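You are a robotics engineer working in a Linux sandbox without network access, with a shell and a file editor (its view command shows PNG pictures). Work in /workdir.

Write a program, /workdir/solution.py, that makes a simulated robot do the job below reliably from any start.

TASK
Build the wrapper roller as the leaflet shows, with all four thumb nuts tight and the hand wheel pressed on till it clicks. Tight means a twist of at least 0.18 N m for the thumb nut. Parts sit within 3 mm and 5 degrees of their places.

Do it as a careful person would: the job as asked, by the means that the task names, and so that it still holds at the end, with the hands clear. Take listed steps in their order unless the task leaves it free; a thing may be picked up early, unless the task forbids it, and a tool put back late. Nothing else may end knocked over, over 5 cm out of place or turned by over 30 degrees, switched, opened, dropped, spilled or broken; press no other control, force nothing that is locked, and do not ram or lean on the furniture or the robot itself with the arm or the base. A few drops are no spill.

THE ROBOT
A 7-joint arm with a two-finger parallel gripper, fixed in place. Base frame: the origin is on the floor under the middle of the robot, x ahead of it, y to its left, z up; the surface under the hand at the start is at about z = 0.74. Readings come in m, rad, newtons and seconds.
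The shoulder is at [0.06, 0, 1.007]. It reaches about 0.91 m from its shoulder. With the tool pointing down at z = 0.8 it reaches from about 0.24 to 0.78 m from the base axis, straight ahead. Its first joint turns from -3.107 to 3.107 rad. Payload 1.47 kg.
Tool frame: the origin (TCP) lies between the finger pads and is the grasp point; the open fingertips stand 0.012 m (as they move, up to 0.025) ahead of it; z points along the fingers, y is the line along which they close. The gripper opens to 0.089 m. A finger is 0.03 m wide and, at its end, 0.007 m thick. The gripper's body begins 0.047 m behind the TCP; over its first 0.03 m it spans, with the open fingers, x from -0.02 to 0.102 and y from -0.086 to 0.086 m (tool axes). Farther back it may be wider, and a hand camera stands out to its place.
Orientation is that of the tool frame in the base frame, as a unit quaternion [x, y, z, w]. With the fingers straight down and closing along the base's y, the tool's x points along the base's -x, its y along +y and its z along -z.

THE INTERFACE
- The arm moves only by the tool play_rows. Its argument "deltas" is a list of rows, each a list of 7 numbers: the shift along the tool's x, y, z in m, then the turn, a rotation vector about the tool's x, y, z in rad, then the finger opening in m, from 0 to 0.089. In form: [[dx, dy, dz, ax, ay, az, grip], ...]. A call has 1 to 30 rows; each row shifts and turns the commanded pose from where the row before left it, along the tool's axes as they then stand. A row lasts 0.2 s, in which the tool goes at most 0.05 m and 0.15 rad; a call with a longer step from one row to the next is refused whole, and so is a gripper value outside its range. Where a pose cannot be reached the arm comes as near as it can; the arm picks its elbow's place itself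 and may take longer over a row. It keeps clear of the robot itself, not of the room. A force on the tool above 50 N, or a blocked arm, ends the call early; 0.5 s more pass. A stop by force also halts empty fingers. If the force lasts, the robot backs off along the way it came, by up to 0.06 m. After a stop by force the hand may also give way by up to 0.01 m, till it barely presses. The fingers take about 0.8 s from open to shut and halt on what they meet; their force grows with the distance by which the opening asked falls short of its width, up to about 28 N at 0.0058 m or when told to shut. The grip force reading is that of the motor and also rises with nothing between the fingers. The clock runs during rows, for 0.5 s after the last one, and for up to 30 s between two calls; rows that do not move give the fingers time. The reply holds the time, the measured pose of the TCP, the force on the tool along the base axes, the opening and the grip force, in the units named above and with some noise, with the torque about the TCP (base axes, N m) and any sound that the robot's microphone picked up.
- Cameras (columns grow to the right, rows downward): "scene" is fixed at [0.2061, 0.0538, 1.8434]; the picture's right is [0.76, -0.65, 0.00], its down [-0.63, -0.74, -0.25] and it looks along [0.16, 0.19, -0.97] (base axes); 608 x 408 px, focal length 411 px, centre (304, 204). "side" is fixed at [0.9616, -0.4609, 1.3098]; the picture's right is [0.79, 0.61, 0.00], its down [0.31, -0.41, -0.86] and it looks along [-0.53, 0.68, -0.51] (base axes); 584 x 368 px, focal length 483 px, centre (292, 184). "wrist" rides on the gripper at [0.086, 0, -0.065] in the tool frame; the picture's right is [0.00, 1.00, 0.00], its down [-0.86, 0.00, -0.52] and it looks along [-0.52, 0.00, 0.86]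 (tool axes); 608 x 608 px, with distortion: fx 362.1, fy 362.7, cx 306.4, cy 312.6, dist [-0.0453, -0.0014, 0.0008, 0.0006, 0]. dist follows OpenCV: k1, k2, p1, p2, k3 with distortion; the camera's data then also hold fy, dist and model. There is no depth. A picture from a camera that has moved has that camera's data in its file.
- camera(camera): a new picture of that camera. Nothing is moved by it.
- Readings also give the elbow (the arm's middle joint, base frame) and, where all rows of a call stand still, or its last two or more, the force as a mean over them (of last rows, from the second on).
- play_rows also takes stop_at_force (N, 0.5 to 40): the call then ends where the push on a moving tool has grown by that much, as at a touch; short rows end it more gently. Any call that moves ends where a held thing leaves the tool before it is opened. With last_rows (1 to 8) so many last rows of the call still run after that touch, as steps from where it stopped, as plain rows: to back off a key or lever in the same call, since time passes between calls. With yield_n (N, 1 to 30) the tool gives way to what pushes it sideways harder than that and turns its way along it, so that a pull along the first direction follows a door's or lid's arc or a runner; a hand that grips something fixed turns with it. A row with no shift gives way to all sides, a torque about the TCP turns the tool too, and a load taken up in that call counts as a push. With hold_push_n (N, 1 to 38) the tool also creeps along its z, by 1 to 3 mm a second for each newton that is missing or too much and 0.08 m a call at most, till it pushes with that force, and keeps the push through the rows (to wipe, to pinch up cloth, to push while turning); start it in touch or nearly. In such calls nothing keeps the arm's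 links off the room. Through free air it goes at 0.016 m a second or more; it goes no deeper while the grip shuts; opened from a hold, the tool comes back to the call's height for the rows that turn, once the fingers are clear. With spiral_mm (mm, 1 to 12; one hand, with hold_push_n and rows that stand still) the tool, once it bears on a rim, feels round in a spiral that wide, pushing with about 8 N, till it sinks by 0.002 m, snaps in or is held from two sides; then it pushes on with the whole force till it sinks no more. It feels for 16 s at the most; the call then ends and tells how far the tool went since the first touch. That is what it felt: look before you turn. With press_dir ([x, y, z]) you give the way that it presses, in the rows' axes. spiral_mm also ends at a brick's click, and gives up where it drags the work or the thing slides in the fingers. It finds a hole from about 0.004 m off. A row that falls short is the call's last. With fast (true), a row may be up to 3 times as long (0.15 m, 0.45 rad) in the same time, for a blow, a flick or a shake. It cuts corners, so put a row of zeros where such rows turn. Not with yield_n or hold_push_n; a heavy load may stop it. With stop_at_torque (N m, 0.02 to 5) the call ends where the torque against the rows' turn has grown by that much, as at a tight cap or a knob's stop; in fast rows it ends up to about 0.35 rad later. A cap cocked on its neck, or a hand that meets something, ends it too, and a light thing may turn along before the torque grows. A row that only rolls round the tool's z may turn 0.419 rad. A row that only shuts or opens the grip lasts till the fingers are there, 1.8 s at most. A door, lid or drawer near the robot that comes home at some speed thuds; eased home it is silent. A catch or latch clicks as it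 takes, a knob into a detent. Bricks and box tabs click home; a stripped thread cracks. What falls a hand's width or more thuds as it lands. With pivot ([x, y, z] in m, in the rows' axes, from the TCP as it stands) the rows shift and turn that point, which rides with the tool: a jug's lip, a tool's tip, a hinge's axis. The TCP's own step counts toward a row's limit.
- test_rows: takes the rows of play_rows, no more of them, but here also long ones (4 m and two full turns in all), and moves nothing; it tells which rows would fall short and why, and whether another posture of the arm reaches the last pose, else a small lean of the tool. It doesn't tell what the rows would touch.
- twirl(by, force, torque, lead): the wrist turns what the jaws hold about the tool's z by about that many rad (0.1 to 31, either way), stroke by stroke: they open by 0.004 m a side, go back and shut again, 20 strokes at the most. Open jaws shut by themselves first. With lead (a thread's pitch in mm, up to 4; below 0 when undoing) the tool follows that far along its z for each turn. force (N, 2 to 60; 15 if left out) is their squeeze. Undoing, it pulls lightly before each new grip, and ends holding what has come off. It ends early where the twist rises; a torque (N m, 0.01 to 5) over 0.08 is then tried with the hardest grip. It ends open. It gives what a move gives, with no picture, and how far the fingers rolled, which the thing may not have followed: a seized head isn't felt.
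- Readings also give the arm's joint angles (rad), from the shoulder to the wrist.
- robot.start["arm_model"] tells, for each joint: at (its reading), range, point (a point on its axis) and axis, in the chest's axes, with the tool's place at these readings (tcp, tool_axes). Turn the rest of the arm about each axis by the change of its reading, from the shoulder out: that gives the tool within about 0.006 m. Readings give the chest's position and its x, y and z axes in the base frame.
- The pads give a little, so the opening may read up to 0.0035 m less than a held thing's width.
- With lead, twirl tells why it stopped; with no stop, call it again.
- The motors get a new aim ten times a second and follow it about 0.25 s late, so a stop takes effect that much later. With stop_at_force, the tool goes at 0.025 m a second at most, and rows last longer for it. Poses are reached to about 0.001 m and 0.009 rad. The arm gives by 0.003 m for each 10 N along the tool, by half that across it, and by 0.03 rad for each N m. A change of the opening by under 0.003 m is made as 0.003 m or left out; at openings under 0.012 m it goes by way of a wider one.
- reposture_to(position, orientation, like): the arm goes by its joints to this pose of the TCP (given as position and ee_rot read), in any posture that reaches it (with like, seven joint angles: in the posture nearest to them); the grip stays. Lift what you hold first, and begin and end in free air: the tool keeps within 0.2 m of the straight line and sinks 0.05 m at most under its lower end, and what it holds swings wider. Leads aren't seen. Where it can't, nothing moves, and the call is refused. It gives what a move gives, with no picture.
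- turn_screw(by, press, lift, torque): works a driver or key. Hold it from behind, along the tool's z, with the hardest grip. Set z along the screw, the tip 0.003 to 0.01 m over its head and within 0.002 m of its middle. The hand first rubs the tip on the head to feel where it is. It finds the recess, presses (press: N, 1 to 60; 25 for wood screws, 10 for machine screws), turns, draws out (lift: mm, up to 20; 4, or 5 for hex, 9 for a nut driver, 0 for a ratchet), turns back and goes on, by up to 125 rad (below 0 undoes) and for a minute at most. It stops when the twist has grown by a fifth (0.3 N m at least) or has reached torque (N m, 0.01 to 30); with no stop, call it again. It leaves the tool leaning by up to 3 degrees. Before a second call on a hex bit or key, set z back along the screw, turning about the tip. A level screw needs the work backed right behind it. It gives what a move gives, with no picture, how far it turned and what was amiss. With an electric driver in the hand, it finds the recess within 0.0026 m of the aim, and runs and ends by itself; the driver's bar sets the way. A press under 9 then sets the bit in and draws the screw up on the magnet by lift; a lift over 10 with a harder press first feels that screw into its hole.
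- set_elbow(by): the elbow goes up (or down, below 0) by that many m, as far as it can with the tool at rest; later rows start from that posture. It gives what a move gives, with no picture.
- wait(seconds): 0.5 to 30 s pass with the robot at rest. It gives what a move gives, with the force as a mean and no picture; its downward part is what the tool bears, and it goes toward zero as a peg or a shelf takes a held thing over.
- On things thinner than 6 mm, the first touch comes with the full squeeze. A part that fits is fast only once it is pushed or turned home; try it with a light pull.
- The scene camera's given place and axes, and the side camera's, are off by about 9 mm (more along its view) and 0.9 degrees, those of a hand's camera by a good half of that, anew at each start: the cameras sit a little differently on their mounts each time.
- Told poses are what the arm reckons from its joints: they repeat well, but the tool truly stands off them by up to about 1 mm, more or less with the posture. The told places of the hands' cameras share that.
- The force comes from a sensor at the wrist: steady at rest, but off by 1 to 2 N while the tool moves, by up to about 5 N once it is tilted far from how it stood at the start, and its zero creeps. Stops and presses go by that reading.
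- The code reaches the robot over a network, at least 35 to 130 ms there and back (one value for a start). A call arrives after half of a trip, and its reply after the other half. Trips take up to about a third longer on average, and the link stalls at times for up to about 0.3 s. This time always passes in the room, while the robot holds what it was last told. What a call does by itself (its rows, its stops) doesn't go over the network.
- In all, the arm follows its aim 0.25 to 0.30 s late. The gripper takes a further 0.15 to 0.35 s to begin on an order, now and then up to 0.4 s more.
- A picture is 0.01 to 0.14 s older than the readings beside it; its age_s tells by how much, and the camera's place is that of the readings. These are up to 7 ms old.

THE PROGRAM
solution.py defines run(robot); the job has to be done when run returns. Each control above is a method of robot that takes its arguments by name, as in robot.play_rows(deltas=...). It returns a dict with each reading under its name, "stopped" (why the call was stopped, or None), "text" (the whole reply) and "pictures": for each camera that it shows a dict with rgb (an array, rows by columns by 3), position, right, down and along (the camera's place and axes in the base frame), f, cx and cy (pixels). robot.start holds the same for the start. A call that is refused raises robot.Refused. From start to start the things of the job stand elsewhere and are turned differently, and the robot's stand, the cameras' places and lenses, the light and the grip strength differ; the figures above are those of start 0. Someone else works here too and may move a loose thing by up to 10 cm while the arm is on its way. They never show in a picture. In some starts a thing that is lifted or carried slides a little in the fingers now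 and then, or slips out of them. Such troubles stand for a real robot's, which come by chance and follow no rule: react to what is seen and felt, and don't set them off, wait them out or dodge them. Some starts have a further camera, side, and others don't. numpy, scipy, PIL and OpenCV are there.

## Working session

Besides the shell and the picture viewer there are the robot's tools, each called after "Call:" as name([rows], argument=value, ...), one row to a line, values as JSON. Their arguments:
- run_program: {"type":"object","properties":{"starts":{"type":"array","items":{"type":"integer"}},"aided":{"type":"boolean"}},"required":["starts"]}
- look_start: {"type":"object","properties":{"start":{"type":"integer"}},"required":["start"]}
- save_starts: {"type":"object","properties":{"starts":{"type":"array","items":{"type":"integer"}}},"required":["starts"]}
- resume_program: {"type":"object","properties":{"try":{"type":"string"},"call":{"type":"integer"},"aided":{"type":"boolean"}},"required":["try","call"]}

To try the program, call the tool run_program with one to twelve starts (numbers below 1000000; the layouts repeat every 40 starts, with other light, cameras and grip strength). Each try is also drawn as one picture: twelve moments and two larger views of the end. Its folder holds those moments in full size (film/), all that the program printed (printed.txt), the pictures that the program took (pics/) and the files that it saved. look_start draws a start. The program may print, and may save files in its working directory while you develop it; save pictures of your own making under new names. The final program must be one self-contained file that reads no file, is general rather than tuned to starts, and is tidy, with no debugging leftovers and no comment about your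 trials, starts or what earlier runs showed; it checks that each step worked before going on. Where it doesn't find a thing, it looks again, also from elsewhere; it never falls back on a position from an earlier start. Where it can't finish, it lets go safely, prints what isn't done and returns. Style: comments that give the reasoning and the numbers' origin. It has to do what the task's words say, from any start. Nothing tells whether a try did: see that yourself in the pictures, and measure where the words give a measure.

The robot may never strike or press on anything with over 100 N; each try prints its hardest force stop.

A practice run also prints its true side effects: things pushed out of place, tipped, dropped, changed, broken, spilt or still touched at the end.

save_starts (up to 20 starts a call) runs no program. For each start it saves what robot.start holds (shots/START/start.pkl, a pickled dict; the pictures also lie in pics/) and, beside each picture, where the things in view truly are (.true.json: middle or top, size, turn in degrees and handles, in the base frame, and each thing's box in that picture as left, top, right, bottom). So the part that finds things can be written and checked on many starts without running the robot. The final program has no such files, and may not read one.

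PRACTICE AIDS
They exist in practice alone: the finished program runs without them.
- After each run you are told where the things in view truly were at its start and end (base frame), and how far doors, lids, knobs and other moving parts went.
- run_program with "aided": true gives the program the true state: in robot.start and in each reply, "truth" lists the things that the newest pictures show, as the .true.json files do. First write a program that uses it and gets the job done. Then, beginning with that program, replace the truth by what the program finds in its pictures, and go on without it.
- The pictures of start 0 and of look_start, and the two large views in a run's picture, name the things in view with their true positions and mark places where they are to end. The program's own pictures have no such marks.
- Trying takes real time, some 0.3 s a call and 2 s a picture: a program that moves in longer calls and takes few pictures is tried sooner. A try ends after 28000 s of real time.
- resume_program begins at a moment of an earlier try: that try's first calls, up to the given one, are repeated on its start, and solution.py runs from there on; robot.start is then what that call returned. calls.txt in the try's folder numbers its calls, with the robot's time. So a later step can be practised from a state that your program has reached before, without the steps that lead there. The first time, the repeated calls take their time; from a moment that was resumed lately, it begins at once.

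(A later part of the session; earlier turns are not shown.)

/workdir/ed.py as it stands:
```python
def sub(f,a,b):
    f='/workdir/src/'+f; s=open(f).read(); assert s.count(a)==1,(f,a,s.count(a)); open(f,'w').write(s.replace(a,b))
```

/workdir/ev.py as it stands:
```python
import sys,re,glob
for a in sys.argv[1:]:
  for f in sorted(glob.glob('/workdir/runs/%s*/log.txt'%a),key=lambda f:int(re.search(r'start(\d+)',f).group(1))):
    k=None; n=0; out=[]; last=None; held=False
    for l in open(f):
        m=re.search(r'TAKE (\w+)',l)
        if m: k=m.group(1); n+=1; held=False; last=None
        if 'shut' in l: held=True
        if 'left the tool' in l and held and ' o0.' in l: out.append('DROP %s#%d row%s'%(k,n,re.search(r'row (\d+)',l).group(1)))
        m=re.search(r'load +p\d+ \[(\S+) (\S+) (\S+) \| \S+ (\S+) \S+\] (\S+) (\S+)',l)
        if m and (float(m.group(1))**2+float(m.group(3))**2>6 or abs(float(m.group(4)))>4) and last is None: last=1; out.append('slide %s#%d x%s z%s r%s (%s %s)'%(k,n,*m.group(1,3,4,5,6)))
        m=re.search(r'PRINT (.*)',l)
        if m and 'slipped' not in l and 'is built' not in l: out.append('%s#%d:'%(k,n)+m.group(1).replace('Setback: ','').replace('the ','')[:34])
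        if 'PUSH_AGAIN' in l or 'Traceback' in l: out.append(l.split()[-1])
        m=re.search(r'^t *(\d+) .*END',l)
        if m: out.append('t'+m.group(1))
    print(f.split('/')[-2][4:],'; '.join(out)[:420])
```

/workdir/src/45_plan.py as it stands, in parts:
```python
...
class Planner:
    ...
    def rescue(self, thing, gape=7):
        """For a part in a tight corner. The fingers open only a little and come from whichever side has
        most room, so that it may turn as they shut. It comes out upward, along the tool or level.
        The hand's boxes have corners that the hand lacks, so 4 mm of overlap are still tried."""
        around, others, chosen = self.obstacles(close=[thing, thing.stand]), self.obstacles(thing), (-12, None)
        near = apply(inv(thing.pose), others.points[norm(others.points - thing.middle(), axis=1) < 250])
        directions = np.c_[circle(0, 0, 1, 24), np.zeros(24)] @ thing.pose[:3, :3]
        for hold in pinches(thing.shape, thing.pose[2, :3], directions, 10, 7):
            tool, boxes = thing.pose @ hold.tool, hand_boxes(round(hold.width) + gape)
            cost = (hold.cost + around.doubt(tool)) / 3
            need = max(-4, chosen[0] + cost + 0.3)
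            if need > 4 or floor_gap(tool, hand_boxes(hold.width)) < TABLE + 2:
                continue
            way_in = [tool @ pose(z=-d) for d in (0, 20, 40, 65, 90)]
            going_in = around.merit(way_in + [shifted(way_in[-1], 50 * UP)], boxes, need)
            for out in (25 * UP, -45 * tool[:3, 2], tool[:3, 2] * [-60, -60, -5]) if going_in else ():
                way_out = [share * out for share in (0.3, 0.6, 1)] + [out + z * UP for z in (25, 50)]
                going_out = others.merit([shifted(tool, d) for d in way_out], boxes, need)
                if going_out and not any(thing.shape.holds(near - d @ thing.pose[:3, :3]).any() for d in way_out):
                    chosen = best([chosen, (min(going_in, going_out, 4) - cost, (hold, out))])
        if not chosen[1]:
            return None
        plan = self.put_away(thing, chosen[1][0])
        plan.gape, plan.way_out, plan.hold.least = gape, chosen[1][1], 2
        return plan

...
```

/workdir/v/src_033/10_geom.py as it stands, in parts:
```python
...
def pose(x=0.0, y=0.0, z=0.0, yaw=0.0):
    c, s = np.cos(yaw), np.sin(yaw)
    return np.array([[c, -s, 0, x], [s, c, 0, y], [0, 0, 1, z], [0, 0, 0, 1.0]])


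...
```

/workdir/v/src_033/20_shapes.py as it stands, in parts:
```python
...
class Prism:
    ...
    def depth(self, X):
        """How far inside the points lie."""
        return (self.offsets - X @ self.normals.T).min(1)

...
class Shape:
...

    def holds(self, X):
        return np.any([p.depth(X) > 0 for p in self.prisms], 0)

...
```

```bash
cd /workdir; export OMP_NUM_THREADS=1 OPENBLAS_NUM_THREADS=1; python - <<'E'
from ed import sub
sub('20_shapes.py','''    def holds(self, X):
        return np.any([p.depth(X) > 0 for p in self.prisms], 0)''','''    def holds(self, X, depth=0.0):
        return np.any([p.depth(X) > depth for p in self.prisms], 0)''')
sub('45_plan.py','thing.shape.holds(near - d @ thing.pose[:3, :3]).any()','thing.shape.holds(near - d @ thing.pose[:3, :3], 1).any()')
E
python t6.py 0 5 17; ./mk.sh src/x_log.py; (nohup python t24.py d 62 330 > v/d.txt 2>&1 &)
```

```text
0 4s bra:. bra:. dri:D0/4 whi:. whi:D24/28 upp:D0/4 bla:. bla:. gea:. yok:. yok:D16/12 thu:. thu:. thu:. thu:. fee:D3/12 han:D15/6
5 4s bra:. bra:. dri:D1/4 whi:. whi:. upp:D1/4 bla:. bla:. gea:D1/0 yok:. yok:. thu:. thu:. thu:. fee:D3/12 han:D5/6
17 7s bra:. bra:. dri:D1/4 whi:. whi:. upp:D5/6 bla:D16/12 bla:. gea:. yok:. yok:. thu:. thu:. thu:. thu:D1/6 fee:R37/20D3/12 han:D5/6
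2015 solution.py
```

Call:
run_program(starts=[86,97,122,123,124,125,128,138])

```text
start 86: the program ran to its end; ended at 2406 s after 1269 calls; force stops 0; side effects: none; picture: runs/034_start86/film.png
truly, at the start (base frame, m): red roller frame middle [0.434, 0.349, 0.809], turned -20.0 degrees; brass bearing middle [0.265, 0.283, 0.749], turned 87.0 degrees; brass bearing middle [0.314, 0.663, 0.749], turned 46.0 degrees; white bearing middle [0.013, 0.46, 0.755], turned 175.0 degrees; white bearing middle [0.102, 0.623, 0.755], turned -19.0 degrees; black bearing middle [0.032, 0.526, 0.754], turned 141.0 degrees; black bearing middle [0.177, 0.453, 0.754], turned -24.0 degrees; drive roller middle [0.229, 0.576, 0.761], turned -43.0 degrees; upper roller middle [0.262, 0.628, 0.761], turned -43.0 degrees; steel yoke middle [0.206, 0.339, 0.75], turned -178.0 degrees; steel yoke middle [0.302, 0.247, 0.75], turned -50.0 degrees; feed table middle [0.643, 0.237, 0.777], turned -137.0 degrees; teal gear guard middle [0.399, 0.11, 0.79], turned 40.0 degrees; thumb nut middle [0.16, 0.389, 0.749], turned 21.0 degrees; thumb nut middle [0.545, -0.02, 0.749], turned -74.0 degrees; thumb nut middle [0.612, 0.128, 0.749], turned 63.0 degrees
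truly, at the end (base frame, m): red roller frame middle [0.434, 0.349, 0.809], turned -20.0 degrees; brass bearing middle [0.52, 0.307, 0.789], turned 159.0 degrees; brass bearing middle [0.361, 0.367, 0.789], turned -20.0 degrees; white bearing middle [0.52, 0.307, 0.813], turned 160.0 degrees; white bearing middle [0.361, 0.367, 0.813], turned -20.0 degrees; black bearing middle [0.361, 0.367, 0.843], turned 160.0 degrees; black bearing middle [0.521, 0.307, 0.843], turned -20.0 degrees; drive roller middle [0.446, 0.334, 0.797], turned 70.0 degrees; upper roller middle [0.437, 0.338, 0.828], turned -110.0 degrees; steel yoke middle [0.362, 0.367, 0.868], turned 160.0 degrees; steel yoke middle [0.521, 0.307, 0.868], turned -20.0 degrees; feed table middle [0.459, 0.386, 0.791], turned 160.0 degrees; teal gear guard middle [0.334, 0.376, 0.804], turned -20.0 degrees; thumb nut middle [0.511, 0.281, 0.875], turned -10.0 degrees; thumb nut middle [0.371, 0.393, 0.875], turned -33.0 degrees; thumb nut middle [0.351, 0.341, 0.875], turned 150.0 degrees
Setback: a thumb nut did not come tight
The wrapper roller is built.

start 97: the program ran to its end; ended at 2718 s after 1472 calls; force stops 0; side effects: none; picture: runs/034_start97/film.png
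truly, at the start (base frame, m): red roller frame middle [0.662, 0.334, 0.809], turned -43.0 degrees; brass bearing middle [0.241, 0.51, 0.749], turned -18.0 degrees; brass bearing middle [0.225, 0.439, 0.749], turned -158.0 degrees; white bearing middle [0.364, 0.439, 0.755], turned -43.0 degrees; white bearing middle [0.427, 0.392, 0.755], turned -134.0 degrees; black bearing middle [0.325, 0.339, 0.754], turned -158.0 degrees; black bearing middle [0.489, 0.316, 0.754], turned 46.0 degrees; drive roller middle [0.427, 0.554, 0.761], turned -52.0 degrees; upper roller middle [0.468, 0.599, 0.761], turned -52.0 degrees; steel yoke middle [0.273, 0.391, 0.75], turned -26.0 degrees; steel yoke middle [0.617, 0.028, 0.75], turned -109.0 degrees; feed table middle [0.87, 0.121, 0.777], turned -119.0 degrees; teal gear guard middle [0.585, 0.197, 0.79], turned -95.0 degrees; thumb nut middle [0.752, 0.153, 0.749], turned 65.0 degrees; thumb nut middle [0.521, 0.12, 0.749], turned -11.0 degrees; thumb nut middle [0.476, 0.241, 0.749], turned -167.0 degrees
truly, at the end (base frame, m): red roller frame middle [0.628, 0.298, 0.809], turned -43.0 degrees; brass bearing middle [0.567, 0.344, 0.789], turned -43.0 degrees; brass bearing middle [0.691, 0.227, 0.789], turned 136.0 degrees; white bearing middle [0.691, 0.227, 0.813], turned -43.0 degrees; white bearing middle [0.567, 0.344, 0.813], turned 136.0 degrees; black bearing middle [0.567, 0.344, 0.843], turned 137.0 degrees; black bearing middle [0.691, 0.227, 0.843], turned 137.0 degrees; drive roller middle [0.633, 0.281, 0.797], turned -135.0 degrees; upper roller middle [0.626, 0.288, 0.828], turned 47.0 degrees; steel yoke middle [0.568, 0.343, 0.868], turned -43.0 degrees; steel yoke middle [0.692, 0.227, 0.868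], turned -43.0 degrees; feed table middle [0.665, 0.323, 0.791], turned 137.0 degrees; teal gear guard middle [0.547, 0.363, 0.804], turned -43.0 degrees; thumb nut middle [0.672, 0.207, 0.875], turned -14.0 degrees; thumb nut middle [0.548, 0.323, 0.875], turned -15.0 degrees; thumb nut middle [0.71, 0.247, 0.875], turned 134.0 degrees
Setback: the fingers missed the thumb nut
The wrapper roller is built.

start 122: the program ran to its end; ended at 2348 s after 1183 calls; force stops 0; side effects: none; picture: runs/034_start122/film.png
truly, at the start (base frame, m): red roller frame middle [0.555, 0.239, 0.809], turned -42.0 degrees; brass bearing middle [0.136, 0.42, 0.749], turned 69.0 degrees; brass bearing middle [0.257, 0.286, 0.749], turned -25.0 degrees; white bearing middle [0.166, 0.499, 0.755], turned -69.0 degrees; white bearing middle [0.471, 0.434, 0.755], turned 36.0 degrees; black bearing middle [0.287, 0.372, 0.754], turned 52.0 degrees; black bearing middle [0.351, 0.173, 0.754], turned 134.0 degrees; drive roller middle [0.311, 0.478, 0.761], turned -29.0 degrees; upper roller middle [0.331, 0.536, 0.761], turned -29.0 degrees; steel yoke middle [0.502, 0.076, 0.75], turned -116.0 degrees; steel yoke middle [0.365, 0.303, 0.75], turned -66.0 degrees; feed table middle [0.763, 0.138, 0.777], turned -44.0 degrees; teal gear guard middle [0.467, 0.013, 0.79], turned 105.0 degrees; thumb nut middle [0.271, 0.2, 0.749], turned 8.0 degrees; thumb nut middle [0.675, 0.258, 0.749], turned 45.0 degrees; thumb nut middle [0.675, 0.095, 0.749], turned 173.0 degrees
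truly, at the end (base frame, m): red roller frame middle [0.555, 0.238, 0.809], turned -42.0 degrees; brass bearing middle [0.493, 0.282, 0.789], turned -42.0 degrees; brass bearing middle [0.62, 0.168, 0.789], turned -42.0 degrees; white bearing middle [0.62, 0.168, 0.813], turned -42.0 degrees; white bearing middle [0.493, 0.282, 0.813], turned -42.0 degrees; black bearing middle [0.619, 0.168, 0.843], turned -42.0 degrees; black bearing middle [0.493, 0.282, 0.843], turned 138.0 degrees; drive roller middle [0.561, 0.221, 0.797], turned 48.0 degrees; upper roller middle [0.553, 0.228, 0.828], turned 48.0 degrees; steel yoke middle [0.494, 0.282, 0.868], turned -42.0 degrees; steel yoke middle [0.619, 0.168, 0.868], turned -42.0 degrees; feed table middle [0.592, 0.264, 0.791], turned -42.0 degrees; teal gear guard middle [0.473, 0.301, 0.804], turned -42.0 degrees; thumb nut middle [0.601, 0.148, 0.875], turned -14.0 degrees; thumb nut middle [0.639, 0.189, 0.875], turned 17.0 degrees; thumb nut middle [0.475, 0.262, 0.875], turned 107.0 degrees
The wrapper roller is built.

start 123: the program ran to its end; ended at 2335 s after 1162 calls; force stops 0; side effects: none; picture: runs/034_start123/film.png
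truly, at the start (base frame, m): red roller frame middle [0.473, 0.331, 0.809], turned -45.0 degrees; brass bearing middle [0.307, 0.233, 0.749], turned 34.0 degrees; brass bearing middle [0.128, 0.418, 0.749], turned -97.0 degrees; white bearing middle [-0.002, 0.5, 0.755], turned -133.0 degrees; white bearing middle [0.189, 0.297, 0.755], turned -134.0 degrees; black bearing middle [0.269, 0.187, 0.754], turned -161.0 degrees; black bearing middle [0.159, 0.374, 0.754], turned 130.0 degrees; drive roller middle [0.24, 0.469, 0.761], turned -54.0 degrees; upper roller middle [0.283, 0.513, 0.761], turned -54.0 degrees; steel yoke middle [0.081, 0.563, 0.75], turned 126.0 degrees; steel yoke middle [0.458, 0.16, 0.75], turned -45.0 degrees; feed table middle [0.653, 0.177, 0.777], turned 115.0 degrees; teal gear guard middle [0.52, 0.116, 0.79], turned -157.0 degrees; thumb nut middle [0.535, 0.412, 0.749], turned -75.0 degrees; thumb nut middle [0.422, 0.022, 0.749], turned 9.0 degrees; thumb nut middle [0.227, 0.369, 0.749], turned -9.0 degrees
truly, at the end (base frame, m): red roller frame middle [0.473, 0.33, 0.809], turned -46.0 degrees; brass bearing middle [0.414, 0.378, 0.789], turned -46.0 degrees; brass bearing middle [0.533, 0.256, 0.789], turned -46.0 degrees; white bearing middle [0.414, 0.377, 0.813], turned -46.0 degrees; white bearing middle [0.533, 0.256, 0.813], turned 134.0 degrees; black bearing middle [0.533, 0.256, 0.843], turned 134.0 degrees; black bearing middle [0.414, 0.377, 0.843], turned 134.0 degrees; drive roller middle [0.478, 0.312, 0.797], turned 44.0 degrees; upper roller middle [0.47, 0.319, 0.828], turned 15.0 degrees; steel yoke middle [0.415, 0.377, 0.868], turned 134.0 degrees; steel yoke middle [0.533, 0.256, 0.868], turned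 134.0 degrees; feed table middle [0.511, 0.353, 0.791], turned 134.0 degrees; teal gear guard middle [0.394, 0.398, 0.804], turned -46.0 degrees; thumb nut middle [0.513, 0.236, 0.875], turned -118.0 degrees; thumb nut middle [0.434, 0.397, 0.875], turned 24.0 degrees; thumb nut middle [0.553, 0.275, 0.875], turned -58.0 degrees
Setback: the fingers missed the white bearing
The wrapper roller is built.

start 124: the program ran to its end; ended at 2275 s after 1112 calls; force stops 0; side effects: none; picture: runs/034_start124/film.png
truly, at the start (base frame, m): red roller frame middle [0.543, 0.371, 0.809], turned -42.0 degrees; brass bearing middle [0.123, 0.481, 0.749], turned 72.0 degrees; brass bearing middle [0.423, 0.27, 0.749], turned 120.0 degrees; white bearing middle [0.201, 0.336, 0.755], turned 20.0 degrees; white bearing middle [0.208, 0.521, 0.755], turned -77.0 degrees; black bearing middle [0.272, 0.415, 0.754], turned -134.0 degrees; black bearing middle [0.211, 0.446, 0.754], turned 69.0 degrees; drive roller middle [0.271, 0.555, 0.761], turned -50.0 degrees; upper roller middle [0.31, 0.602, 0.761], turned -50.0 degrees; steel yoke middle [0.374, 0.364, 0.75], turned 70.0 degrees; steel yoke middle [0.485, 0.206, 0.75], turned 80.0 degrees; feed table middle [0.694, 0.162, 0.777], turned 153.0 degrees; teal gear guard middle [0.754, 0.232, 0.79], turned -3.0 degrees; thumb nut middle [0.35, 0.273, 0.749], turned 150.0 degrees; thumb nut middle [0.401, 0.156, 0.749], turned -20.0 degrees; thumb nut middle [0.519, 0.009, 0.749], turned -169.0 degrees
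truly, at the end (base frame, m): red roller frame middle [0.544, 0.371, 0.809], turned -42.0 degrees; brass bearing middle [0.482, 0.416, 0.789], turned -42.0 degrees; brass bearing middle [0.609, 0.301, 0.789], turned 138.0 degrees; white bearing middle [0.608, 0.301, 0.813], turned -42.0 degrees; white bearing middle [0.482, 0.415, 0.813], turned -42.0 degrees; black bearing middle [0.609, 0.301, 0.843], turned 138.0 degrees; black bearing middle [0.482, 0.415, 0.843], turned -42.0 degrees; drive roller middle [0.55, 0.354, 0.797], turned -138.0 degrees; upper roller middle [0.542, 0.36, 0.828], turned 13.0 degrees; steel yoke middle [0.609, 0.301, 0.868], turned 138.0 degrees; steel yoke middle [0.483, 0.414, 0.868], turned 138.0 degrees; feed table middle [0.58, 0.397, 0.791], turned 138.0 degrees; teal gear guard middle [0.462, 0.434, 0.804], turned -42.0 degrees; thumb nut middle [0.59, 0.281, 0.875], turned 124.0 degrees; thumb nut middle [0.463, 0.394, 0.875], turned -30.0 degrees; thumb nut middle [0.627, 0.322, 0.875], turned -155.0 degrees
Setback: a part slipped out of the fingers
The wrapper roller is built.

start 125: the program ran to its end; ended at 2112 s after 1108 calls; force stops 0; side effects: none; picture: runs/034_start125/film.png
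truly, at the start (base frame, m): red roller frame middle [0.54, -0.181, 0.809], turned -91.0 degrees; brass bearing middle [0.278, 0.256, 0.749], turned -87.0 degrees; brass bearing middle [0.454, -0.003, 0.749], turned -35.0 degrees; white bearing middle [0.339, 0.242, 0.755], turned 34.0 degrees; white bearing middle [0.371, 0.046, 0.755], turned 152.0 degrees; black bearing middle [0.413, -0.125, 0.754], turned 133.0 degrees; black bearing middle [0.36, -0.015, 0.754], turned 54.0 degrees; drive roller middle [0.527, 0.104, 0.761], turned -97.0 degrees; upper roller middle [0.588, 0.107, 0.761], turned -97.0 degrees; steel yoke middle [0.342, 0.107, 0.75], turned 114.0 degrees; steel yoke middle [0.306, -0.121, 0.75], turned -118.0 degrees; feed table middle [0.574, -0.526, 0.777], turned 87.0 degrees; teal gear guard middle [0.41, -0.249, 0.79], turned -120.0 degrees; thumb nut middle [0.363, -0.404, 0.749], turned -69.0 degrees; thumb nut middle [0.655, -0.341, 0.749], turned 153.0 degrees; thumb nut middle [0.6, -0.346, 0.749], turned -30.0 degrees
truly, at the end (base frame, m): red roller frame middle [0.54, -0.181, 0.809], turned -91.0 degrees; brass bearing middle [0.533, -0.105, 0.789], turned -91.0 degrees; brass bearing middle [0.529, -0.275, 0.789], turned -91.0 degrees; white bearing middle [0.532, -0.105, 0.813], turned 89.0 degrees; white bearing middle [0.529, -0.275, 0.813], turned 89.0 degrees; black bearing middle [0.532, -0.105, 0.843], turned 89.0 degrees; black bearing middle [0.529, -0.275, 0.843], turned 89.0 degrees; drive roller middle [0.531, -0.197, 0.797], turned 17.0 degrees; upper roller middle [0.53, -0.187, 0.828], turned 179.0 degrees; steel yoke middle [0.53, -0.277, 0.868], turned 89.0 degrees; steel yoke middle [0.533, -0.107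, 0.868], turned -91.0 degrees; feed table middle [0.583, -0.191, 0.791], turned 89.0 degrees; teal gear guard middle [0.533, -0.078, 0.804], turned -91.0 degrees; thumb nut middle [0.56, -0.106, 0.875], turned -40.0 degrees; thumb nut middle [0.558, -0.276, 0.875], turned -96.0 degrees; thumb nut middle [0.502, -0.275, 0.875], turned -155.0 degrees
The wrapper roller is built.

start 128: the program ran to its end; ended at 2175 s after 1131 calls; force stops 0; side effects: none; picture: runs/034_start128/film.png
truly, at the start (base frame, m): red roller frame middle [0.509, 0.336, 0.809], turned -37.0 degrees; brass bearing middle [0.006, 0.522, 0.749], turned 48.0 degrees; brass bearing middle [0.211, 0.334, 0.749], turned 31.0 degrees; white bearing middle [0.043, 0.492, 0.755], turned -34.0 degrees; white bearing middle [0.105, 0.403, 0.755], turned -27.0 degrees; black bearing middle [0.087, 0.606, 0.754], turned 68.0 degrees; black bearing middle [0.179, 0.441, 0.754], turned 47.0 degrees; drive roller middle [0.256, 0.542, 0.761], turned -40.0 degrees; upper roller middle [0.286, 0.595, 0.761], turned -40.0 degrees; steel yoke middle [0.289, 0.382, 0.75], turned -60.0 degrees; steel yoke middle [0.292, 0.294, 0.75], turned -16.0 degrees; feed table middle [0.656, 0.168, 0.777], turned 122.0 degrees; teal gear guard middle [0.702, 0.043, 0.79], turned -79.0 degrees; thumb nut middle [0.412, 0.236, 0.749], turned 20.0 degrees; thumb nut middle [0.409, 0.486, 0.749], turned -124.0 degrees; thumb nut middle [0.448, 0.044, 0.749], turned 58.0 degrees
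truly, at the end (base frame, m): red roller frame middle [0.509, 0.336, 0.809], turned -37.0 degrees; brass bearing middle [0.579, 0.271, 0.789], turned 142.0 degrees; brass bearing middle [0.444, 0.375, 0.789], turned -37.0 degrees; white bearing middle [0.444, 0.374, 0.813], turned -37.0 degrees; white bearing middle [0.579, 0.271, 0.813], turned -37.0 degrees; black bearing middle [0.444, 0.374, 0.843], turned -37.0 degrees; black bearing middle [0.579, 0.271, 0.843], turned -37.0 degrees; drive roller middle [0.517, 0.319, 0.797], turned 87.0 degrees; upper roller middle [0.509, 0.325, 0.828], turned 42.0 degrees; steel yoke middle [0.445, 0.374, 0.868], turned -37.0 degrees; steel yoke middle [0.579, 0.272, 0.868], turned -37.0 degrees; feed table middle [0.543, 0.364, 0.791], turned 143.0 degrees; teal gear guard middle [0.421, 0.391, 0.804], turned -37.0 degrees; thumb nut middle [0.597, 0.294, 0.875], turned 10.0 degrees; thumb nut middle [0.563, 0.249, 0.875], turned -162.0 degrees; thumb nut middle [0.427, 0.352, 0.875], turned 73.0 degrees
The wrapper roller is built.

start 138: the program ran to its end; ended at 2205 s after 1155 calls; force stops 0; side effects: none; picture: runs/034_start138/film.png
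truly, at the start (base frame, m): red roller frame middle [0.541, 0.381, 0.809], turned 110.0 degrees; brass bearing middle [0.175, 0.649, 0.749], turned -173.0 degrees; brass bearing middle [0.263, 0.381, 0.749], turned -22.0 degrees; white bearing middle [0.177, 0.502, 0.755], turned 50.0 degrees; white bearing middle [0.334, 0.524, 0.755], turned 142.0 degrees; black bearing middle [0.304, 0.306, 0.754], turned 64.0 degrees; black bearing middle [0.395, 0.218, 0.754], turned 150.0 degrees; drive roller middle [0.345, 0.631, 0.761], turned -37.0 degrees; upper roller middle [0.372, 0.685, 0.761], turned -37.0 degrees; steel yoke middle [0.24, 0.569, 0.75], turned -22.0 degrees; steel yoke middle [0.133, 0.569, 0.75], turned -132.0 degrees; feed table middle [0.73, 0.088, 0.777], turned 138.0 degrees; teal gear guard middle [0.402, 0.303, 0.79], turned -144.0 degrees; thumb nut middle [0.297, 0.445, 0.749], turned 123.0 degrees; thumb nut middle [0.598, 0.023, 0.749], turned 98.0 degrees; thumb nut middle [0.549, 0.061, 0.749], turned 179.0 degrees
truly, at the end (base frame, m): red roller frame middle [0.541, 0.381, 0.809], turned 110.0 degrees; brass bearing middle [0.575, 0.313, 0.789], turned 110.0 degrees; brass bearing middle [0.518, 0.474, 0.789], turned -70.0 degrees; white bearing middle [0.518, 0.474, 0.813], turned -70.0 degrees; white bearing middle [0.575, 0.313, 0.813], turned 110.0 degrees; black bearing middle [0.518, 0.474, 0.843], turned -70.0 degrees; black bearing middle [0.575, 0.313, 0.843], turned -70.0 degrees; drive roller middle [0.544, 0.399, 0.797], turned 18.0 degrees; upper roller middle [0.548, 0.391, 0.828], turned 85.0 degrees; steel yoke middle [0.517, 0.474, 0.868], turned -70.0 degrees; steel yoke middle [0.574, 0.314, 0.868],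 turned -70.0 degrees; feed table middle [0.497, 0.376, 0.791], turned -70.0 degrees; teal gear guard middle [0.583, 0.287, 0.804], turned 109.0 degrees; thumb nut middle [0.491, 0.464, 0.875], turned 47.0 degrees; thumb nut middle [0.548, 0.304, 0.875], turned 74.0 degrees; thumb nut middle [0.544, 0.483, 0.875], turned 158.0 degrees
The wrapper roller is built.
```

```bash
cd /workdir; python ev.py 034; cat v/d.txt; grep -h torque runs/034*/log.txt | cut -c1-100 | awk '{$1="";print}' | head -50; grep -B32 -A25 "did not come tight" runs/034_start86/log.txt | cut -c1-230
```

```text
start86 slide thumb#12 x-0.3 z-1.8 r5.7 (0.52 0.70); thumb#15:a thumb nut did not come tight; t2405
start97 thumb#14:fingers missed thumb nut; slide thumb#16 x-1.1 z-1.9 r4.6 (0.53 0.77); t2718
start122 t2348
start123 white#5:fingers missed white bearing; t2335
start124 DROP black#8 row6; slide thumb#16 x-0.6 z-1.8 r-4.5 (0.51 0.69); t2275
start125 slide thumb#13 x-0.6 z-1.6 r-4.5 (0.42 0.59); slide thumb#14 x-0.7 z-1.8 r4.8 (0.41 0.68); t2112
start128 slide thumb#15 x0.2 z0.4 r4.8 (0.59 0.75); t2175
start138 slide feed#16 x-0.3 z2.7 r0.4 (0.60 0.79); t2205
62 white r534 loc [  1. -13.  24.] up [1. 0. 0.] [(0, 'drive r'), (0, 'frame')] ooooooNONE 388s
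68 white r565 loc [27.  1. 24.] up [1. 0. 0.] [(0, 'drive r'), (0, 'frame')] oooooooNONE 273s
82 yoke r525 loc [ -5. -20.  24.] up [-0.  0. -1.] [(0, 'drive r'), (0, 'frame')] ooooooNONE 102s
89 thumb r661 loc [-29.  -6.  23.] up [-0.  0. -1.] [(0, 'drive r'), (0, 'frame')] oNONE 53s
150 black r691 loc [-46. -42.  28.] up [0. 0. 1.] [(0, 'frame'), (9, 'drive r')] ooooooNONE 91s
188 white r533 loc [-17. -18.  24.] up [1. 0. 0.] [(0, 'drive r'), (0, 'frame')] oooooooNONE 119s
210 white r684 loc [-54. -31.  29.] up [0. 0. 1.] [(0, 'frame'), (3, 'drive r')] ooooooNONE 82s
235 gear  r841 loc [334. 106.   9.] up [ 1.   0.  -0.2] [(10, 'feed ta'), (155, 'leaflet')] oooooNONE 25s
252 thumb r523 loc [-20.  47.  25.] up [0.7 0.  0.7] [(0, 'frame'), (20, 'drive r')] NONE 25s
262 yoke r522 loc [-13. -20.  24.] up [0. 0. 1.] [(0, 'drive r'), (0, 'frame')] ooooooNONE 43s
269 thumb r688 loc [107. -45.  23.] up [-0.  0. -1.] [(0, 'frame'), (6, 'yoke')] NONE 18s
272 brass r527 loc [-52.  29.  23.] up [-0.  0. -1.] [(0, 'frame'), (116, 'gear gu')] NONE 14s
319 thumb r510 loc [108.  -2.  23.] up [-0.  0. -1.] [(0, 'black b'), (0, 'brass b')] NONE 35s
Counter({'RRD': 90, 'RD': 68, 'D': 40, 'XRD': 18, 'RRRD': 14, 'XD': 10, 'ooooooNONE': 5, 'NONE': 4, 'XRRD': 3, 'oooooooNONE': 2, 'oNONE': 1, 'oooooNONE': 1})
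 c611 stop [-84.8, -27.6, 164.1] F[0.3, -0.0, 0.0] T[0.02, 0.07, 0.0] o40.5 q7 0.5 fingers
 c639 torque [0.0, 0.17, 0.1, 0.2, 0.13, 0.15, 0.02, 0.01, -0.15, 0.1, 0.19] False
 c649 stop [-85.0, -27.2, 166.2] F[0.3, -0.0, 0.1] T[0.02, 0.06, -0.01] o39.2 q7 0.0 finger
 c684 torque [-0.01, -0.01, -0.01, -0.01, 0.16, 0.12, 0.15, 0.21, 0.12, 0.15, 0.06, 0.08, 0
 c694 stop [-85.0, -28.3, 166.2] F[0.5, -0.2, -0.0] T[0.05, 0.1, -0.01] o39.2 q7 0.1 finger
 c711 torque [-0.01, -0.01, -0.01, -0.02, 0.2] True
 c794 stop [-85.8, 28.5, 164.4] F[0.7, -0.0, -0.4] T[0.02, 0.11, -0.02] o40.5 q7 0.4 finger
 c820 torque [-0.02, -0.03, 0.18, -0.01, 0.01, -0.03, 0.06, 0.16, 0.05, 0.22] True
 c921 stop [84.9, -27.7, 164.8] F[0.6, -0.4, -0.2] T[0.06, 0.11, -0.03] o40.5 q7 -0.4 finge
 c956 torque [-0.02, -0.03, -0.03, -0.03, 0.11, 0.1, 0.11, 0.13, 0.06, 0.06, 0.02, 0.05, 0.
 c978 stop [84.1, -27.8, 164.0] F[0.8, -0.2, -0.5] T[0.05, 0.14, -0.04] o40.5 q7 0.2 finger
 c995 torque [-0.03, -0.03, -0.04, -0.04, 0.24] True
 c1082 stop [83.7, 29.6, 165.1] F[0.5, -0.4, -0.6] T[0.1, 0.1, -0.05] o40.5 q7 0.7 fingers
 c1094 torque [-0.05, 0.1, 0.16] True
 c692 stop [-84.0, -27.9, 165.0] F[0.2, -0.6, -0.6] T[0.11, 0.04, 0.02] o39.2 q7 0.4 finger
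 c721 torque [0.02, 0.02, 0.02, 0.02, 0.11, 0.17, 0.14, 0.15, 0.15, 0.13, 0.26] True
 c812 stop [-84.1, 29.2, 164.5] F[0.4, -0.8, -0.2] T[0.13, 0.07, 0.03] o39.2 q7 0.6 fingers
 c845 torque [0.04, 0.03, 0.04, 0.04, 0.13, 0.14, 0.14, 0.1, 0.15, 0.25, 0.21, 0.13, 0.3] T
 c935 stop [85.1, -28.2, 164.9] F[0.5, -0.6, -0.0] T[0.13, 0.09, 0.04] o40.4 q7 0.5 fingers
 c960 torque [0.04, 0.04, 0.04, 0.04, 0.17, 0.21, 0.24, 0.15, 0.35] True
 c1048 stop [85.8, 28.7, 165.1] F[0.2, -0.9, -0.1] T[0.19, 0.05, 0.04] o39.2 q7 0.6 fingers
 c1073 torque [0.04, 0.04, 0.04, 0.04, 0.12, 0.25, 0.09, 0.23, 0.29] True
 c651 stop [-84.7, -27.3, 165.2] F[-0.8, -0.3, 0.2] T[0.08, -0.1, -0.03] o39.3 q7 0.4 finge
 c682 torque [-0.03, -0.03, -0.03, -0.03, 0.02, 0.05, 0.1, 0.08, 0.16, 0.13, 0.1, 0.26] Tru
 c773 stop [-86.0, 28.1, 165.2] F[-0.6, -0.3, 0.2] T[0.07, -0.08, -0.02] o40.3 q7 -0.3 fing
 c792 torque [-0.03, -0.02, -0.03, -0.03, 0.17, 0.21] True
 c883 stop [84.3, -27.4, 164.1] F[-1.1, -0.3, 0.1] T[0.07, -0.15, -0.03] o40.3 q7 -0.4 fing
 c910 torque [-0.03, -0.03, -0.03, -0.02, 0.02, 0.07, 0.1, 0.06, 0.14, 0.22] True
 c1000 stop [84.2, 28.2, 164.6] F[-1.2, -0.6, -0.0] T[0.14, -0.17, -0.04] o40.3 q7 -0.3 fin
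 c1028 torque [-0.03, 0.03, 0.03, -0.04, 0.07, 0.05, 0.11, 0.12, 0.15, 0.12, 0.25] True
 c614 stop [-85.2, -28.3, 164.5] F[-0.3, -0.2, 0.6] T[0.0, -0.05, -0.01] o40.3 q7 0.6 finge
 c635 torque [-0.02, -0.01, -0.02, -0.01, 0.12, 0.03, 0.22] True
 c730 stop [-84.8, 28.8, 164.5] F[-0.1, -0.0, 0.6] T[-0.03, -0.01, -0.02] o40.9 q7 0.4 fing
 c752 torque [-0.02, -0.02, -0.02, -0.01, 0.05, 0.12, 0.13, 0.25] True
 c841 stop [85.2, -27.8, 164.8] F[-0.5, -0.5, 0.2] T[0.03, -0.07, -0.03] o40.3 q7 -0.4 fing
 c876 torque [-0.02, -0.02, -0.03, -0.01, 0.1, 0.08, 0.09, 0.13, 0.17, 0.15, 0.12, -0.01, 0
 c886 stop [84.8, -28.1, 165.3] F[-0.5, -1.0, -0.1] T[0.1, -0.08, -0.03] o40.3 q7 0.2 finge
 c907 torque [-0.04, -0.03, -0.03, -0.03, 0.09, 0.13, 0.21] True
 c998 stop [85.7, 27.7, 164.8] F[0.2, -0.6, 0.4] T[0.02, 0.03, -0.05] o40.3 q7 0.3 fingers
 c1017 torque [-0.05, -0.05, -0.05, -0.05, 0.09, 0.21] True
 c674 stop [-84.9, -27.9, 164.9] F[-0.3, -0.5, 0.0] T[0.04, -0.05, 0.01] o40.4 q7 0.4 finge
 c697 torque [0.01, 0.01, 0.02, 0.01, 0.07, 0.1, 0.08, 0.23] True
 c787 stop [-84.6, 28.4, 164.6] F[0.0, -0.5, -0.1] T[0.04, 0.0, 0.01] o40.4 q7 0.7 fingers
 c812 torque [0.01, 0.01, 0.01, 0.0, 0.17, 0.06, 0.14, 0.12, 0.28] True
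 c898 stop [85.9, -27.3, 164.7] F[-0.1, -0.5, -0.1] T[0.03, -0.01, 0.0] o39.2 q7 0.4 finger
 c910 torque [0.01, 0.21, 0.23] True
 c1008 stop [85.5, 29.9, 163.8] F[-0.2, -0.6, 0.0] T[0.05, -0.03, -0.01] o39.2 q7 -0.4 fing
 c1033 torque [-0.01, 0.0, 0.0, -0.01, 0.04, 0.18, 0.12, 0.18, 0.23] True
 c628 stop [-84.9, -28.3, 165.3] F[-0.3, -0.5, 0.5] T[0.08, -0.03, -0.01] o40.5 q7 -0.4 fin
 c648 torque [0.01, 0.04, 0.21, 0.2, 0.13, 0.19, 0.25] True
t1676 c847     stop [83.8, -27.3, 164.2] F[-1.2, -1.0, 0.8] T[0.14, -0.18, 0.01] o39.2 q7 0.5 fingers rolled: 0.175 | strokes: 2 | stopped: the twist at the wrist rose to the torque asked for
t1701 c857     shut [84.2, -28.3, 158.4] F[-2.6, -2.2, 1.1] T[0.17, -0.09, 0.02] o26.7 q7 -0.8 
t1708 c863     torque [0.01, 0.01, 0.01, 0.17, 0.23] True
t1716 c870     frame p75 [-0.8 0.4 -0.2 | 0.0 -0.0 -0.1] 0.74
t1716 c870 INSPECT p75 thumb n1 off 0.6 0.79 0.78 
t1716 c870 TAKE thumb(684 172 749 up -0.00 -0.00 1.00) final hold w26 c0.0 lean 0
t1739 c886     aim   p76 0.77 
t1742 c888     shut [284.8, -69.1, 32.0] F[-1.1, -1.3, 1.1] T[0.16, -0.17, 0.0] o26.5 q7 1.0 
t1751 c894     frame p77 [-0.4 -0.6 0.1 | -0.0 -0.0 -0.2] 0.75
t1751 c894     load  p77 [-0.1 -0.1 -0.0 | 0.0 0.0 -0.0] 0.48 0.48 o26.5 
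t1756 c897     frame p78 [0.6 -0.6 0.1 | 0.0 0.0 0.1] 0.72
t1756 c897     load  p78 [-0.0 -0.1 -0.0 | 0.0 -0.0 -0.0] 0.51 0.51 o26.5 
t1768 c907     short -0.0
t1780 c915     frame p79 [-0.1 1.0 -0.0 | 0.0 0.0 0.1] 0.81
t1780 c915 INSPECT p79 thumb n1 off 0.7 0.80 0.80 
t1790 c921     stop [84.7, 28.4, 163.3] F[-1.3, -1.3, 1.0] T[0.19, -0.19, 0.01] o39.2 q7 3.0 fingers rolled: 12.566 | strokes: 5
t1848 c932     stop [84.4, 28.4, 163.2] F[-1.3, -1.4, 1.0] T[0.21, -0.18, 0.01] o39.2 q7 3.0 fingers rolled: 12.566 | strokes: 5
t1904 c943     stop [85.3, 28.6, 163.4] F[-1.3, -1.1, 1.0] T[0.15, -0.17, 0.01] o39.2 q7 3.0 fingers rolled: 12.566 | strokes: 5
t1961 c954     stop [84.8, 28.6, 164.4] F[-1.2, -1.2, 1.1] T[0.18, -0.16, 0.01] o39.2 q7 0.4 fingers rolled: 0.175 | strokes: 2 | stopped: the twist at the wrist rose to the torque asked for
t1989 c967     shut [85.0, 28.5, 159.1] F[-2.1, -2.8, 2.3] T[0.23, -0.32, 0.09] o26.7 q7 -0.8 
t2011 c989     torque [0.01, 0.01, 0.0, 0.0, 0.08, 0.03, 0.0, 0.09, 0.13, 0.13, 0.1, 0.18, 0.19, 0.16] False
t2020 c999     stop [84.8, 28.6, 165.8] F[-1.1, -1.3, 0.9] T[0.18, -0.14, 0.01] o40.5 q7 0.1 fingers rolled: 0.017 | strokes: 2 | stopped: the twist at the wrist rose to the torque asked for
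t2048 c1012     shut [84.9, 28.2, 158.9] F[-2.0, -1.6, 1.0] T[0.25, -0.27, 0.05] o26.7 q7 -0.8 
t2071 c1034     torque [0.01, -0.01, 0.0, 0.01, 0.16, 0.08, 0.17, 0.01, 0.14, 0.03, 0.04, 0.11, 0.05, 0.14] False
t2080 c1044     stop [85.2, 28.6, 166.0] F[-1.2, -1.1, 1.2] T[0.17, -0.14, 0.01] o40.5 q7 0.2 fingers rolled: 0.017 | strokes: 2 | stopped: the twist at the wrist rose to the torque asked for
t2105 c1054     shut [84.9, 27.7, 158.7] F[-1.1, -1.4, 1.2] T[0.09, 0.0, -0.01] o26.5 q7 -0.8 
t2127 c1076     torque [0.0, 0.0, 0.0, 0.11, 0.1, 0.15, 0.09, 0.01, 0.08, 0.06, -0.07, 0.06, 0.2] False
t2137 c1086     stop [84.6, 27.9, 168.5] F[-1.2, -1.2, 1.6] T[0.17, -0.13, 0.02] o0.0 q7 0.0 fingers rolled: 0.0 | strokes: 0 | stopped: the jaws are shut, and hold nothing
t2151 c1098     stop [84.0, 27.8, 165.0] F[-1.0, -0.8, 1.1] T[0.12, -0.12, 0.01] o40.5 q7 0.2 fingers rolled: 0.175 | strokes: 2 | stopped: the twist at the wrist rose to the torque asked for
t2176 c1108     shut [85.0, 27.9, 158.1] F[-0.7, -0.1, 1.3] T[0.14, -0.1, -0.04] o26.5 q7 -0.8 
t2200 c1130     torque [0.02, 0.01, 0.01, 0.15, 0.21, 0.21, 0.1, 0.11, 0.12, -0.03, 0.01, -0.04, 0.04] False
t2209 c1140     stop [84.7, 28.4, 168.3] F[-1.3, -0.8, 1.2] T[0.11, -0.16, 0.02] o0.0 q7 0.0 fingers rolled: 0.0 | strokes: 0 | stopped: the jaws are shut, and hold nothing
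t2215 c1142 PRINT Setback: a thumb nut did not come tight
t2225 c1149     frame p80 [-0.5 -0.3 -0.2 | -0.0 -0.0 -0.1] 0.79
t2225 c1149 INSPECT p80 thumb n1 off 0.2 0.65 0.64 
t2240 c1162     stop [84.3, 27.8, 165.0] F[-1.4, -0.7, 1.2] T[0.1, -0.2, 0.01] o40.5 q7 0.2 fingers rolled: 0.017 | strokes: 2 | stopped: the twist at the wrist rose to the torque asked for
t2268 c1175     shut [85.2, 28.8, 159.0] F[0.4, 0.8, 1.1] T[0.24, -0.26, 0.07] o26.5 q7 -0.7 
t2273 c1179     torque [0.02, 0.02, 0.02, 0.02, 0.3] True
t2281 c1186     frame p81 [0.3 -0.3 0.1 | -0.0 0.0 0.1] 0.78
t2281 c1186 INSPECT p81 thumb n1 off 0.4 0.70 0.69 
t2281 c1186 TAKE feed (643 237 777 up -0.00 0.00 1.00) final hold w52 c0.7 lean 6
t2297 c1197     aim   p82 0.82 
t2301 c1199     shut [222.8, -24.4, 73.5] F[-1.0, -0.7, 1.3] T[0.16, -0.2, -0.0] o51.9 q7 -0.5 
t2309 c1204     frame p83 [0.2 0.2 0.0 | 0.0 -0.0 -0.1] 0.71
t2309 c1204     load  p83 [0.1 -0.4 -0.1 | 0.0 0.2 0.2] 0.85 0.85 o51.9 
t2314 c1207     frame p84 [-0.0 0.2 0.0 | 0.0 -0.0 -0.1] 0.75
t2314 c1207     load  p84 [0.1 -0.5 -0.1 | 0.0 0.3 0.1] 0.84 0.84 o51.9 
t2326 c1217     stop [-1.9, 54.3, 103.9] F[-0.9, 2.1, 0.4] T[0.08, -0.12, -0.03] o51.9 q7 1.2 stopped in row 5: TOUCH
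t2328 c1217     short 16.8
t2328 c1218     stop [-2.4, 54.6, 87.6] F[-1.2, -0.8, 2.1] T[0.19, -0.12, 0.05] o51.9 q7 1.2 the tool went since the first touch: [-0.0004, 0.0007, -0.0163] | stopped in row 3: it sank and bears again, or is held from two sides
t2345 c1226     frame p85 [0.5 -1.9 0.1 | -0.0 0.0 0.1] 0.74
t2345 c1226 INSPECT p85 feed  n1 off 0.6 0.73 0.40 
t2345 c1226 TAKE hand (535 147 772 up 0.00 -0.00 1.00) final hold w56 c2.7 lean 6
t2365 c1240     aim   p86 0.58 
t2369 c1242     shut [149.3, -142.4, 45.9] F[-1.1, -1.0, 1.5] T[0.15, -0.17, 0.01] o55.6 q7 0.4 
t2375 c1247     frame p87 [-0.1 0.5 -0.1 | 0.0 -0.0 0.0] 0.79
t2375 c1247     load  p87 [-0.2 -0.4 -0.7 | -0.0 0.2 0.1] 0.55 0.55 o55.6 
t2380 c1250     frame p88 [-0.9 0.7 0.0 | -0.0 -0.0 0.1] 0.65
```

```bash
cd /workdir; cat runs/0[23]*/log.txt | grep "fingers rolled" | sed 's/.*fingers rolled: //' | sed -E 's/^([0-9]+\.[0-9])[0-9]*/\1/' | sort | uniq -c | sort -rn | head -20; cat runs/03*/log.txt | grep -E " torque \[" | awk '{print $NF}' | sort | uniq -c; head -24 runs/034_start86/log.txt | cut -c1-160; grep -c . runs/034_start97/log.txt; head -22 runs/034_start97/log.txt | cut -c1-200
```

```text
    451 12.5 | strokes: 6
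    109 12.5 | strokes: 5
     85 0.1 | strokes: 2 | stopped: the twist at the wrist rose to the torque asked for
     81 0.0 | strokes: 2 | stopped: the twist at the wrist rose to the torque asked for
     41 0.4 | strokes: 2 | stopped: the twist at the wrist rose to the torque asked for
     15 0.6 | strokes: 2 | stopped: the twist at the wrist rose to the torque asked for
     10 0.0 | strokes: 0 | stopped: the grip shut on nothing
      9 12.5 | strokes: 8
      9 0.3 | strokes: 2 | stopped: the twist at the wrist rose to the torque asked for
      9 0.0 | strokes: 0 | stopped: the jaws are shut, and hold nothing
      8 0.5 | strokes: 2 | stopped: the twist at the wrist rose to the torque asked for
      8 0.2 | strokes: 2 | stopped: the twist at the wrist rose to the torque asked for
      6 12.2 | strokes: 7 | stopped: the twist at the wrist rose to the torque asked for
      3 12.5 | strokes: 7
      3 1.5 | strokes: 3 | stopped: the twist at the wrist rose to the torque asked for
      2 12.2 | strokes: 7
      2 1.4 | strokes: 3 | stopped: the twist at the wrist rose to the torque asked for
      2 0.0 | strokes: 1 | stopped: the grip shut on nothing
      1 7.0 | strokes: 5 | stopped: the twist at the wrist rose to the torque asked for
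      1 12.3 | strokes: 7 | stopped: the twist at the wrist rose to the torque asked for
     44 False
    104 True
t 106 c 76 survey: frame [440.7 336.2 740.0 | -0.0 0.0 -20.4] mount [2.4 3.8 5.1 | 0.4 0.5 0.4] strangers 3592 lacking [] leaflet True
t 106 c 76 TAKE brass(313 663 749 up -0.00 0.00 1.00) final hold w21 c0.0 lean 0
t 160 c 92     aim   p17 0.67 
t 163 c 94     shut [-228.1, 260.0, 28.2] F[0.3, -0.2, 0.2] T[0.01, 0.04, 0.01] o20.9 q7 -1.1 
t 170 c 99     frame p18 [0.2 0.7 0.3 | 0.0 -0.0 0.0] 0.81
t 170 c 99     load  p18 [0.1 -0.3 0.1 | -0.0 0.4 -0.1] 0.65 0.65 o20.9 
t 175 c102     frame p19 [0.1 -0.0 -0.3 | -0.0 -0.0 0.0] 0.79
t 175 c102     load  p19 [0.0 -0.3 0.1 | -0.0 0.4 -0.1] 0.66 0.66 o20.9 
t 185 c111     stop [-85.0, -4.7, 80.9] F[-1.0, -3.0, 0.3] T[-0.04, 0.03, 0.01] o20.9 q7 -0.3 stopped in row 16: TOUCH
t 189 c111     short 3.8
t 201 c118     frame p20 [-0.3 -0.7 0.1 | -0.0 -0.0 -0.1] 0.74
t 201 c118 INSPECT p20 brass n1 off 0.5 0.57 0.52 
t 201 c118 TAKE brass(265 282 749 up -0.00 -0.00 1.00) final hold w21 c0.0 lean 0
t 219 c132     aim   p21 0.64 
t 223 c134     shut [-150.2, -113.6, 29.3] F[-0.1, -0.1, 0.9] T[0.04, -0.02, -0.01] o20.9 q7 1.0 
t 230 c139     frame p22 [0.2 0.6 0.0 | 0.0 0.0 0.1] 0.80
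t 230 c139     load  p22 [0.3 -0.4 0.4 | -0.0 0.4 -0.2] 0.70 0.70 o20.9 
t 234 c142     frame p23 [0.1 0.0 -0.1 | -0.0 -0.0 0.0] 0.80
t 234 c142     load  p23 [0.3 -0.4 0.5 | -0.0 0.5 -0.2] 0.69 0.69 o20.9 
t 249 c152     short 1.8
t 262 c159     frame p24 [-0.0 -0.6 0.1 | -0.0 0.0 0.1] 0.74
t 262 c159 INSPECT p24 brass n1 off 0.1 0.66 0.65 
t 262 c159 TAKE drive(228 575 761 up -0.00 0.00 1.00) final hold w30 c0.0 lean 4
t 288 c175     aim   p25 0.74 
270
t  95 c 74 survey: frame [664.5 320.1 740.0 | -0.0 0.0 -43.3] mount [-3.1 -0.8 -0.1 | -0.8 0.4 -0.2] strangers 1753 lacking [] leaflet True
t  95 c 74 DRAW_FRAME_IN
t  95 c 74 TAKE black(489 316 754 up 0.00 0.00 1.00) RELAY hold w21 c0.0 lean 0
t 142 c 88     aim   p17 0.63 
t 145 c 90     shut [-123.3, -122.4, 32.8] F[-0.1, -0.2, 0.4] T[0.03, -0.04, -0.01] o20.9 q7 1.5 
t 146 c 91 SET_DOWN
t 153 c 96     load  p18 [-0.7 0.1 -0.7 | 0.0 -0.4 -0.0] 0.57 0.57 o20.9 
t 153 c 97     stop [-167.7, -208.9, 32.7] F[-0.3, -0.4, 0.7] T[0.05, -0.05, -0.0] o20.9 q7 -0.1 stopped in row 7: TOUCH
t 157 c 97     short 0.4
t 159 c 99 DRAW_FRAME_IN
t 167 c104     frame p19 [0.1 0.4 -0.5 | 0.0 -0.0 0.0] 0.74
t 182 c114     frame p20 [-0.2 0.4 0.4 | -0.0 0.0 0.3] 0.76
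t 182 c114 DRAW_FRAME_IN
t 185 c118     frame p21 [-0.2 -0.5 -0.3 | 0.0 -0.0 0.0] 0.71
t 205 c133     frame p22 [-0.3 0.3 0.3 | -0.0 0.0 0.3] 0.74
t 205 c133 DRAW_FRAME_IN
t 208 c137     frame p23 [-0.4 0.3 -0.4 | 0.0 -0.0 0.1] 0.69
t 226 c149     frame p24 [-0.3 0.8 0.4 | -0.0 0.0 0.4] 0.76
t 226 c149 TAKE brass(241 509 749 up 0.00 -0.00 1.00) final hold w21 c0.0 lean 0
t 239 c158     aim   p25 0.63 
t 242 c160     shut [-436.6, -101.6, 28.4] F[-0.0, -0.4, 0.3] T[0.05, -0.05, -0.0] o20.9 q7 0.1 
t 249 c165     frame p26 [-0.3 -0.7 -0.2 | 0.0 -0.0 0.3] 0.77
```

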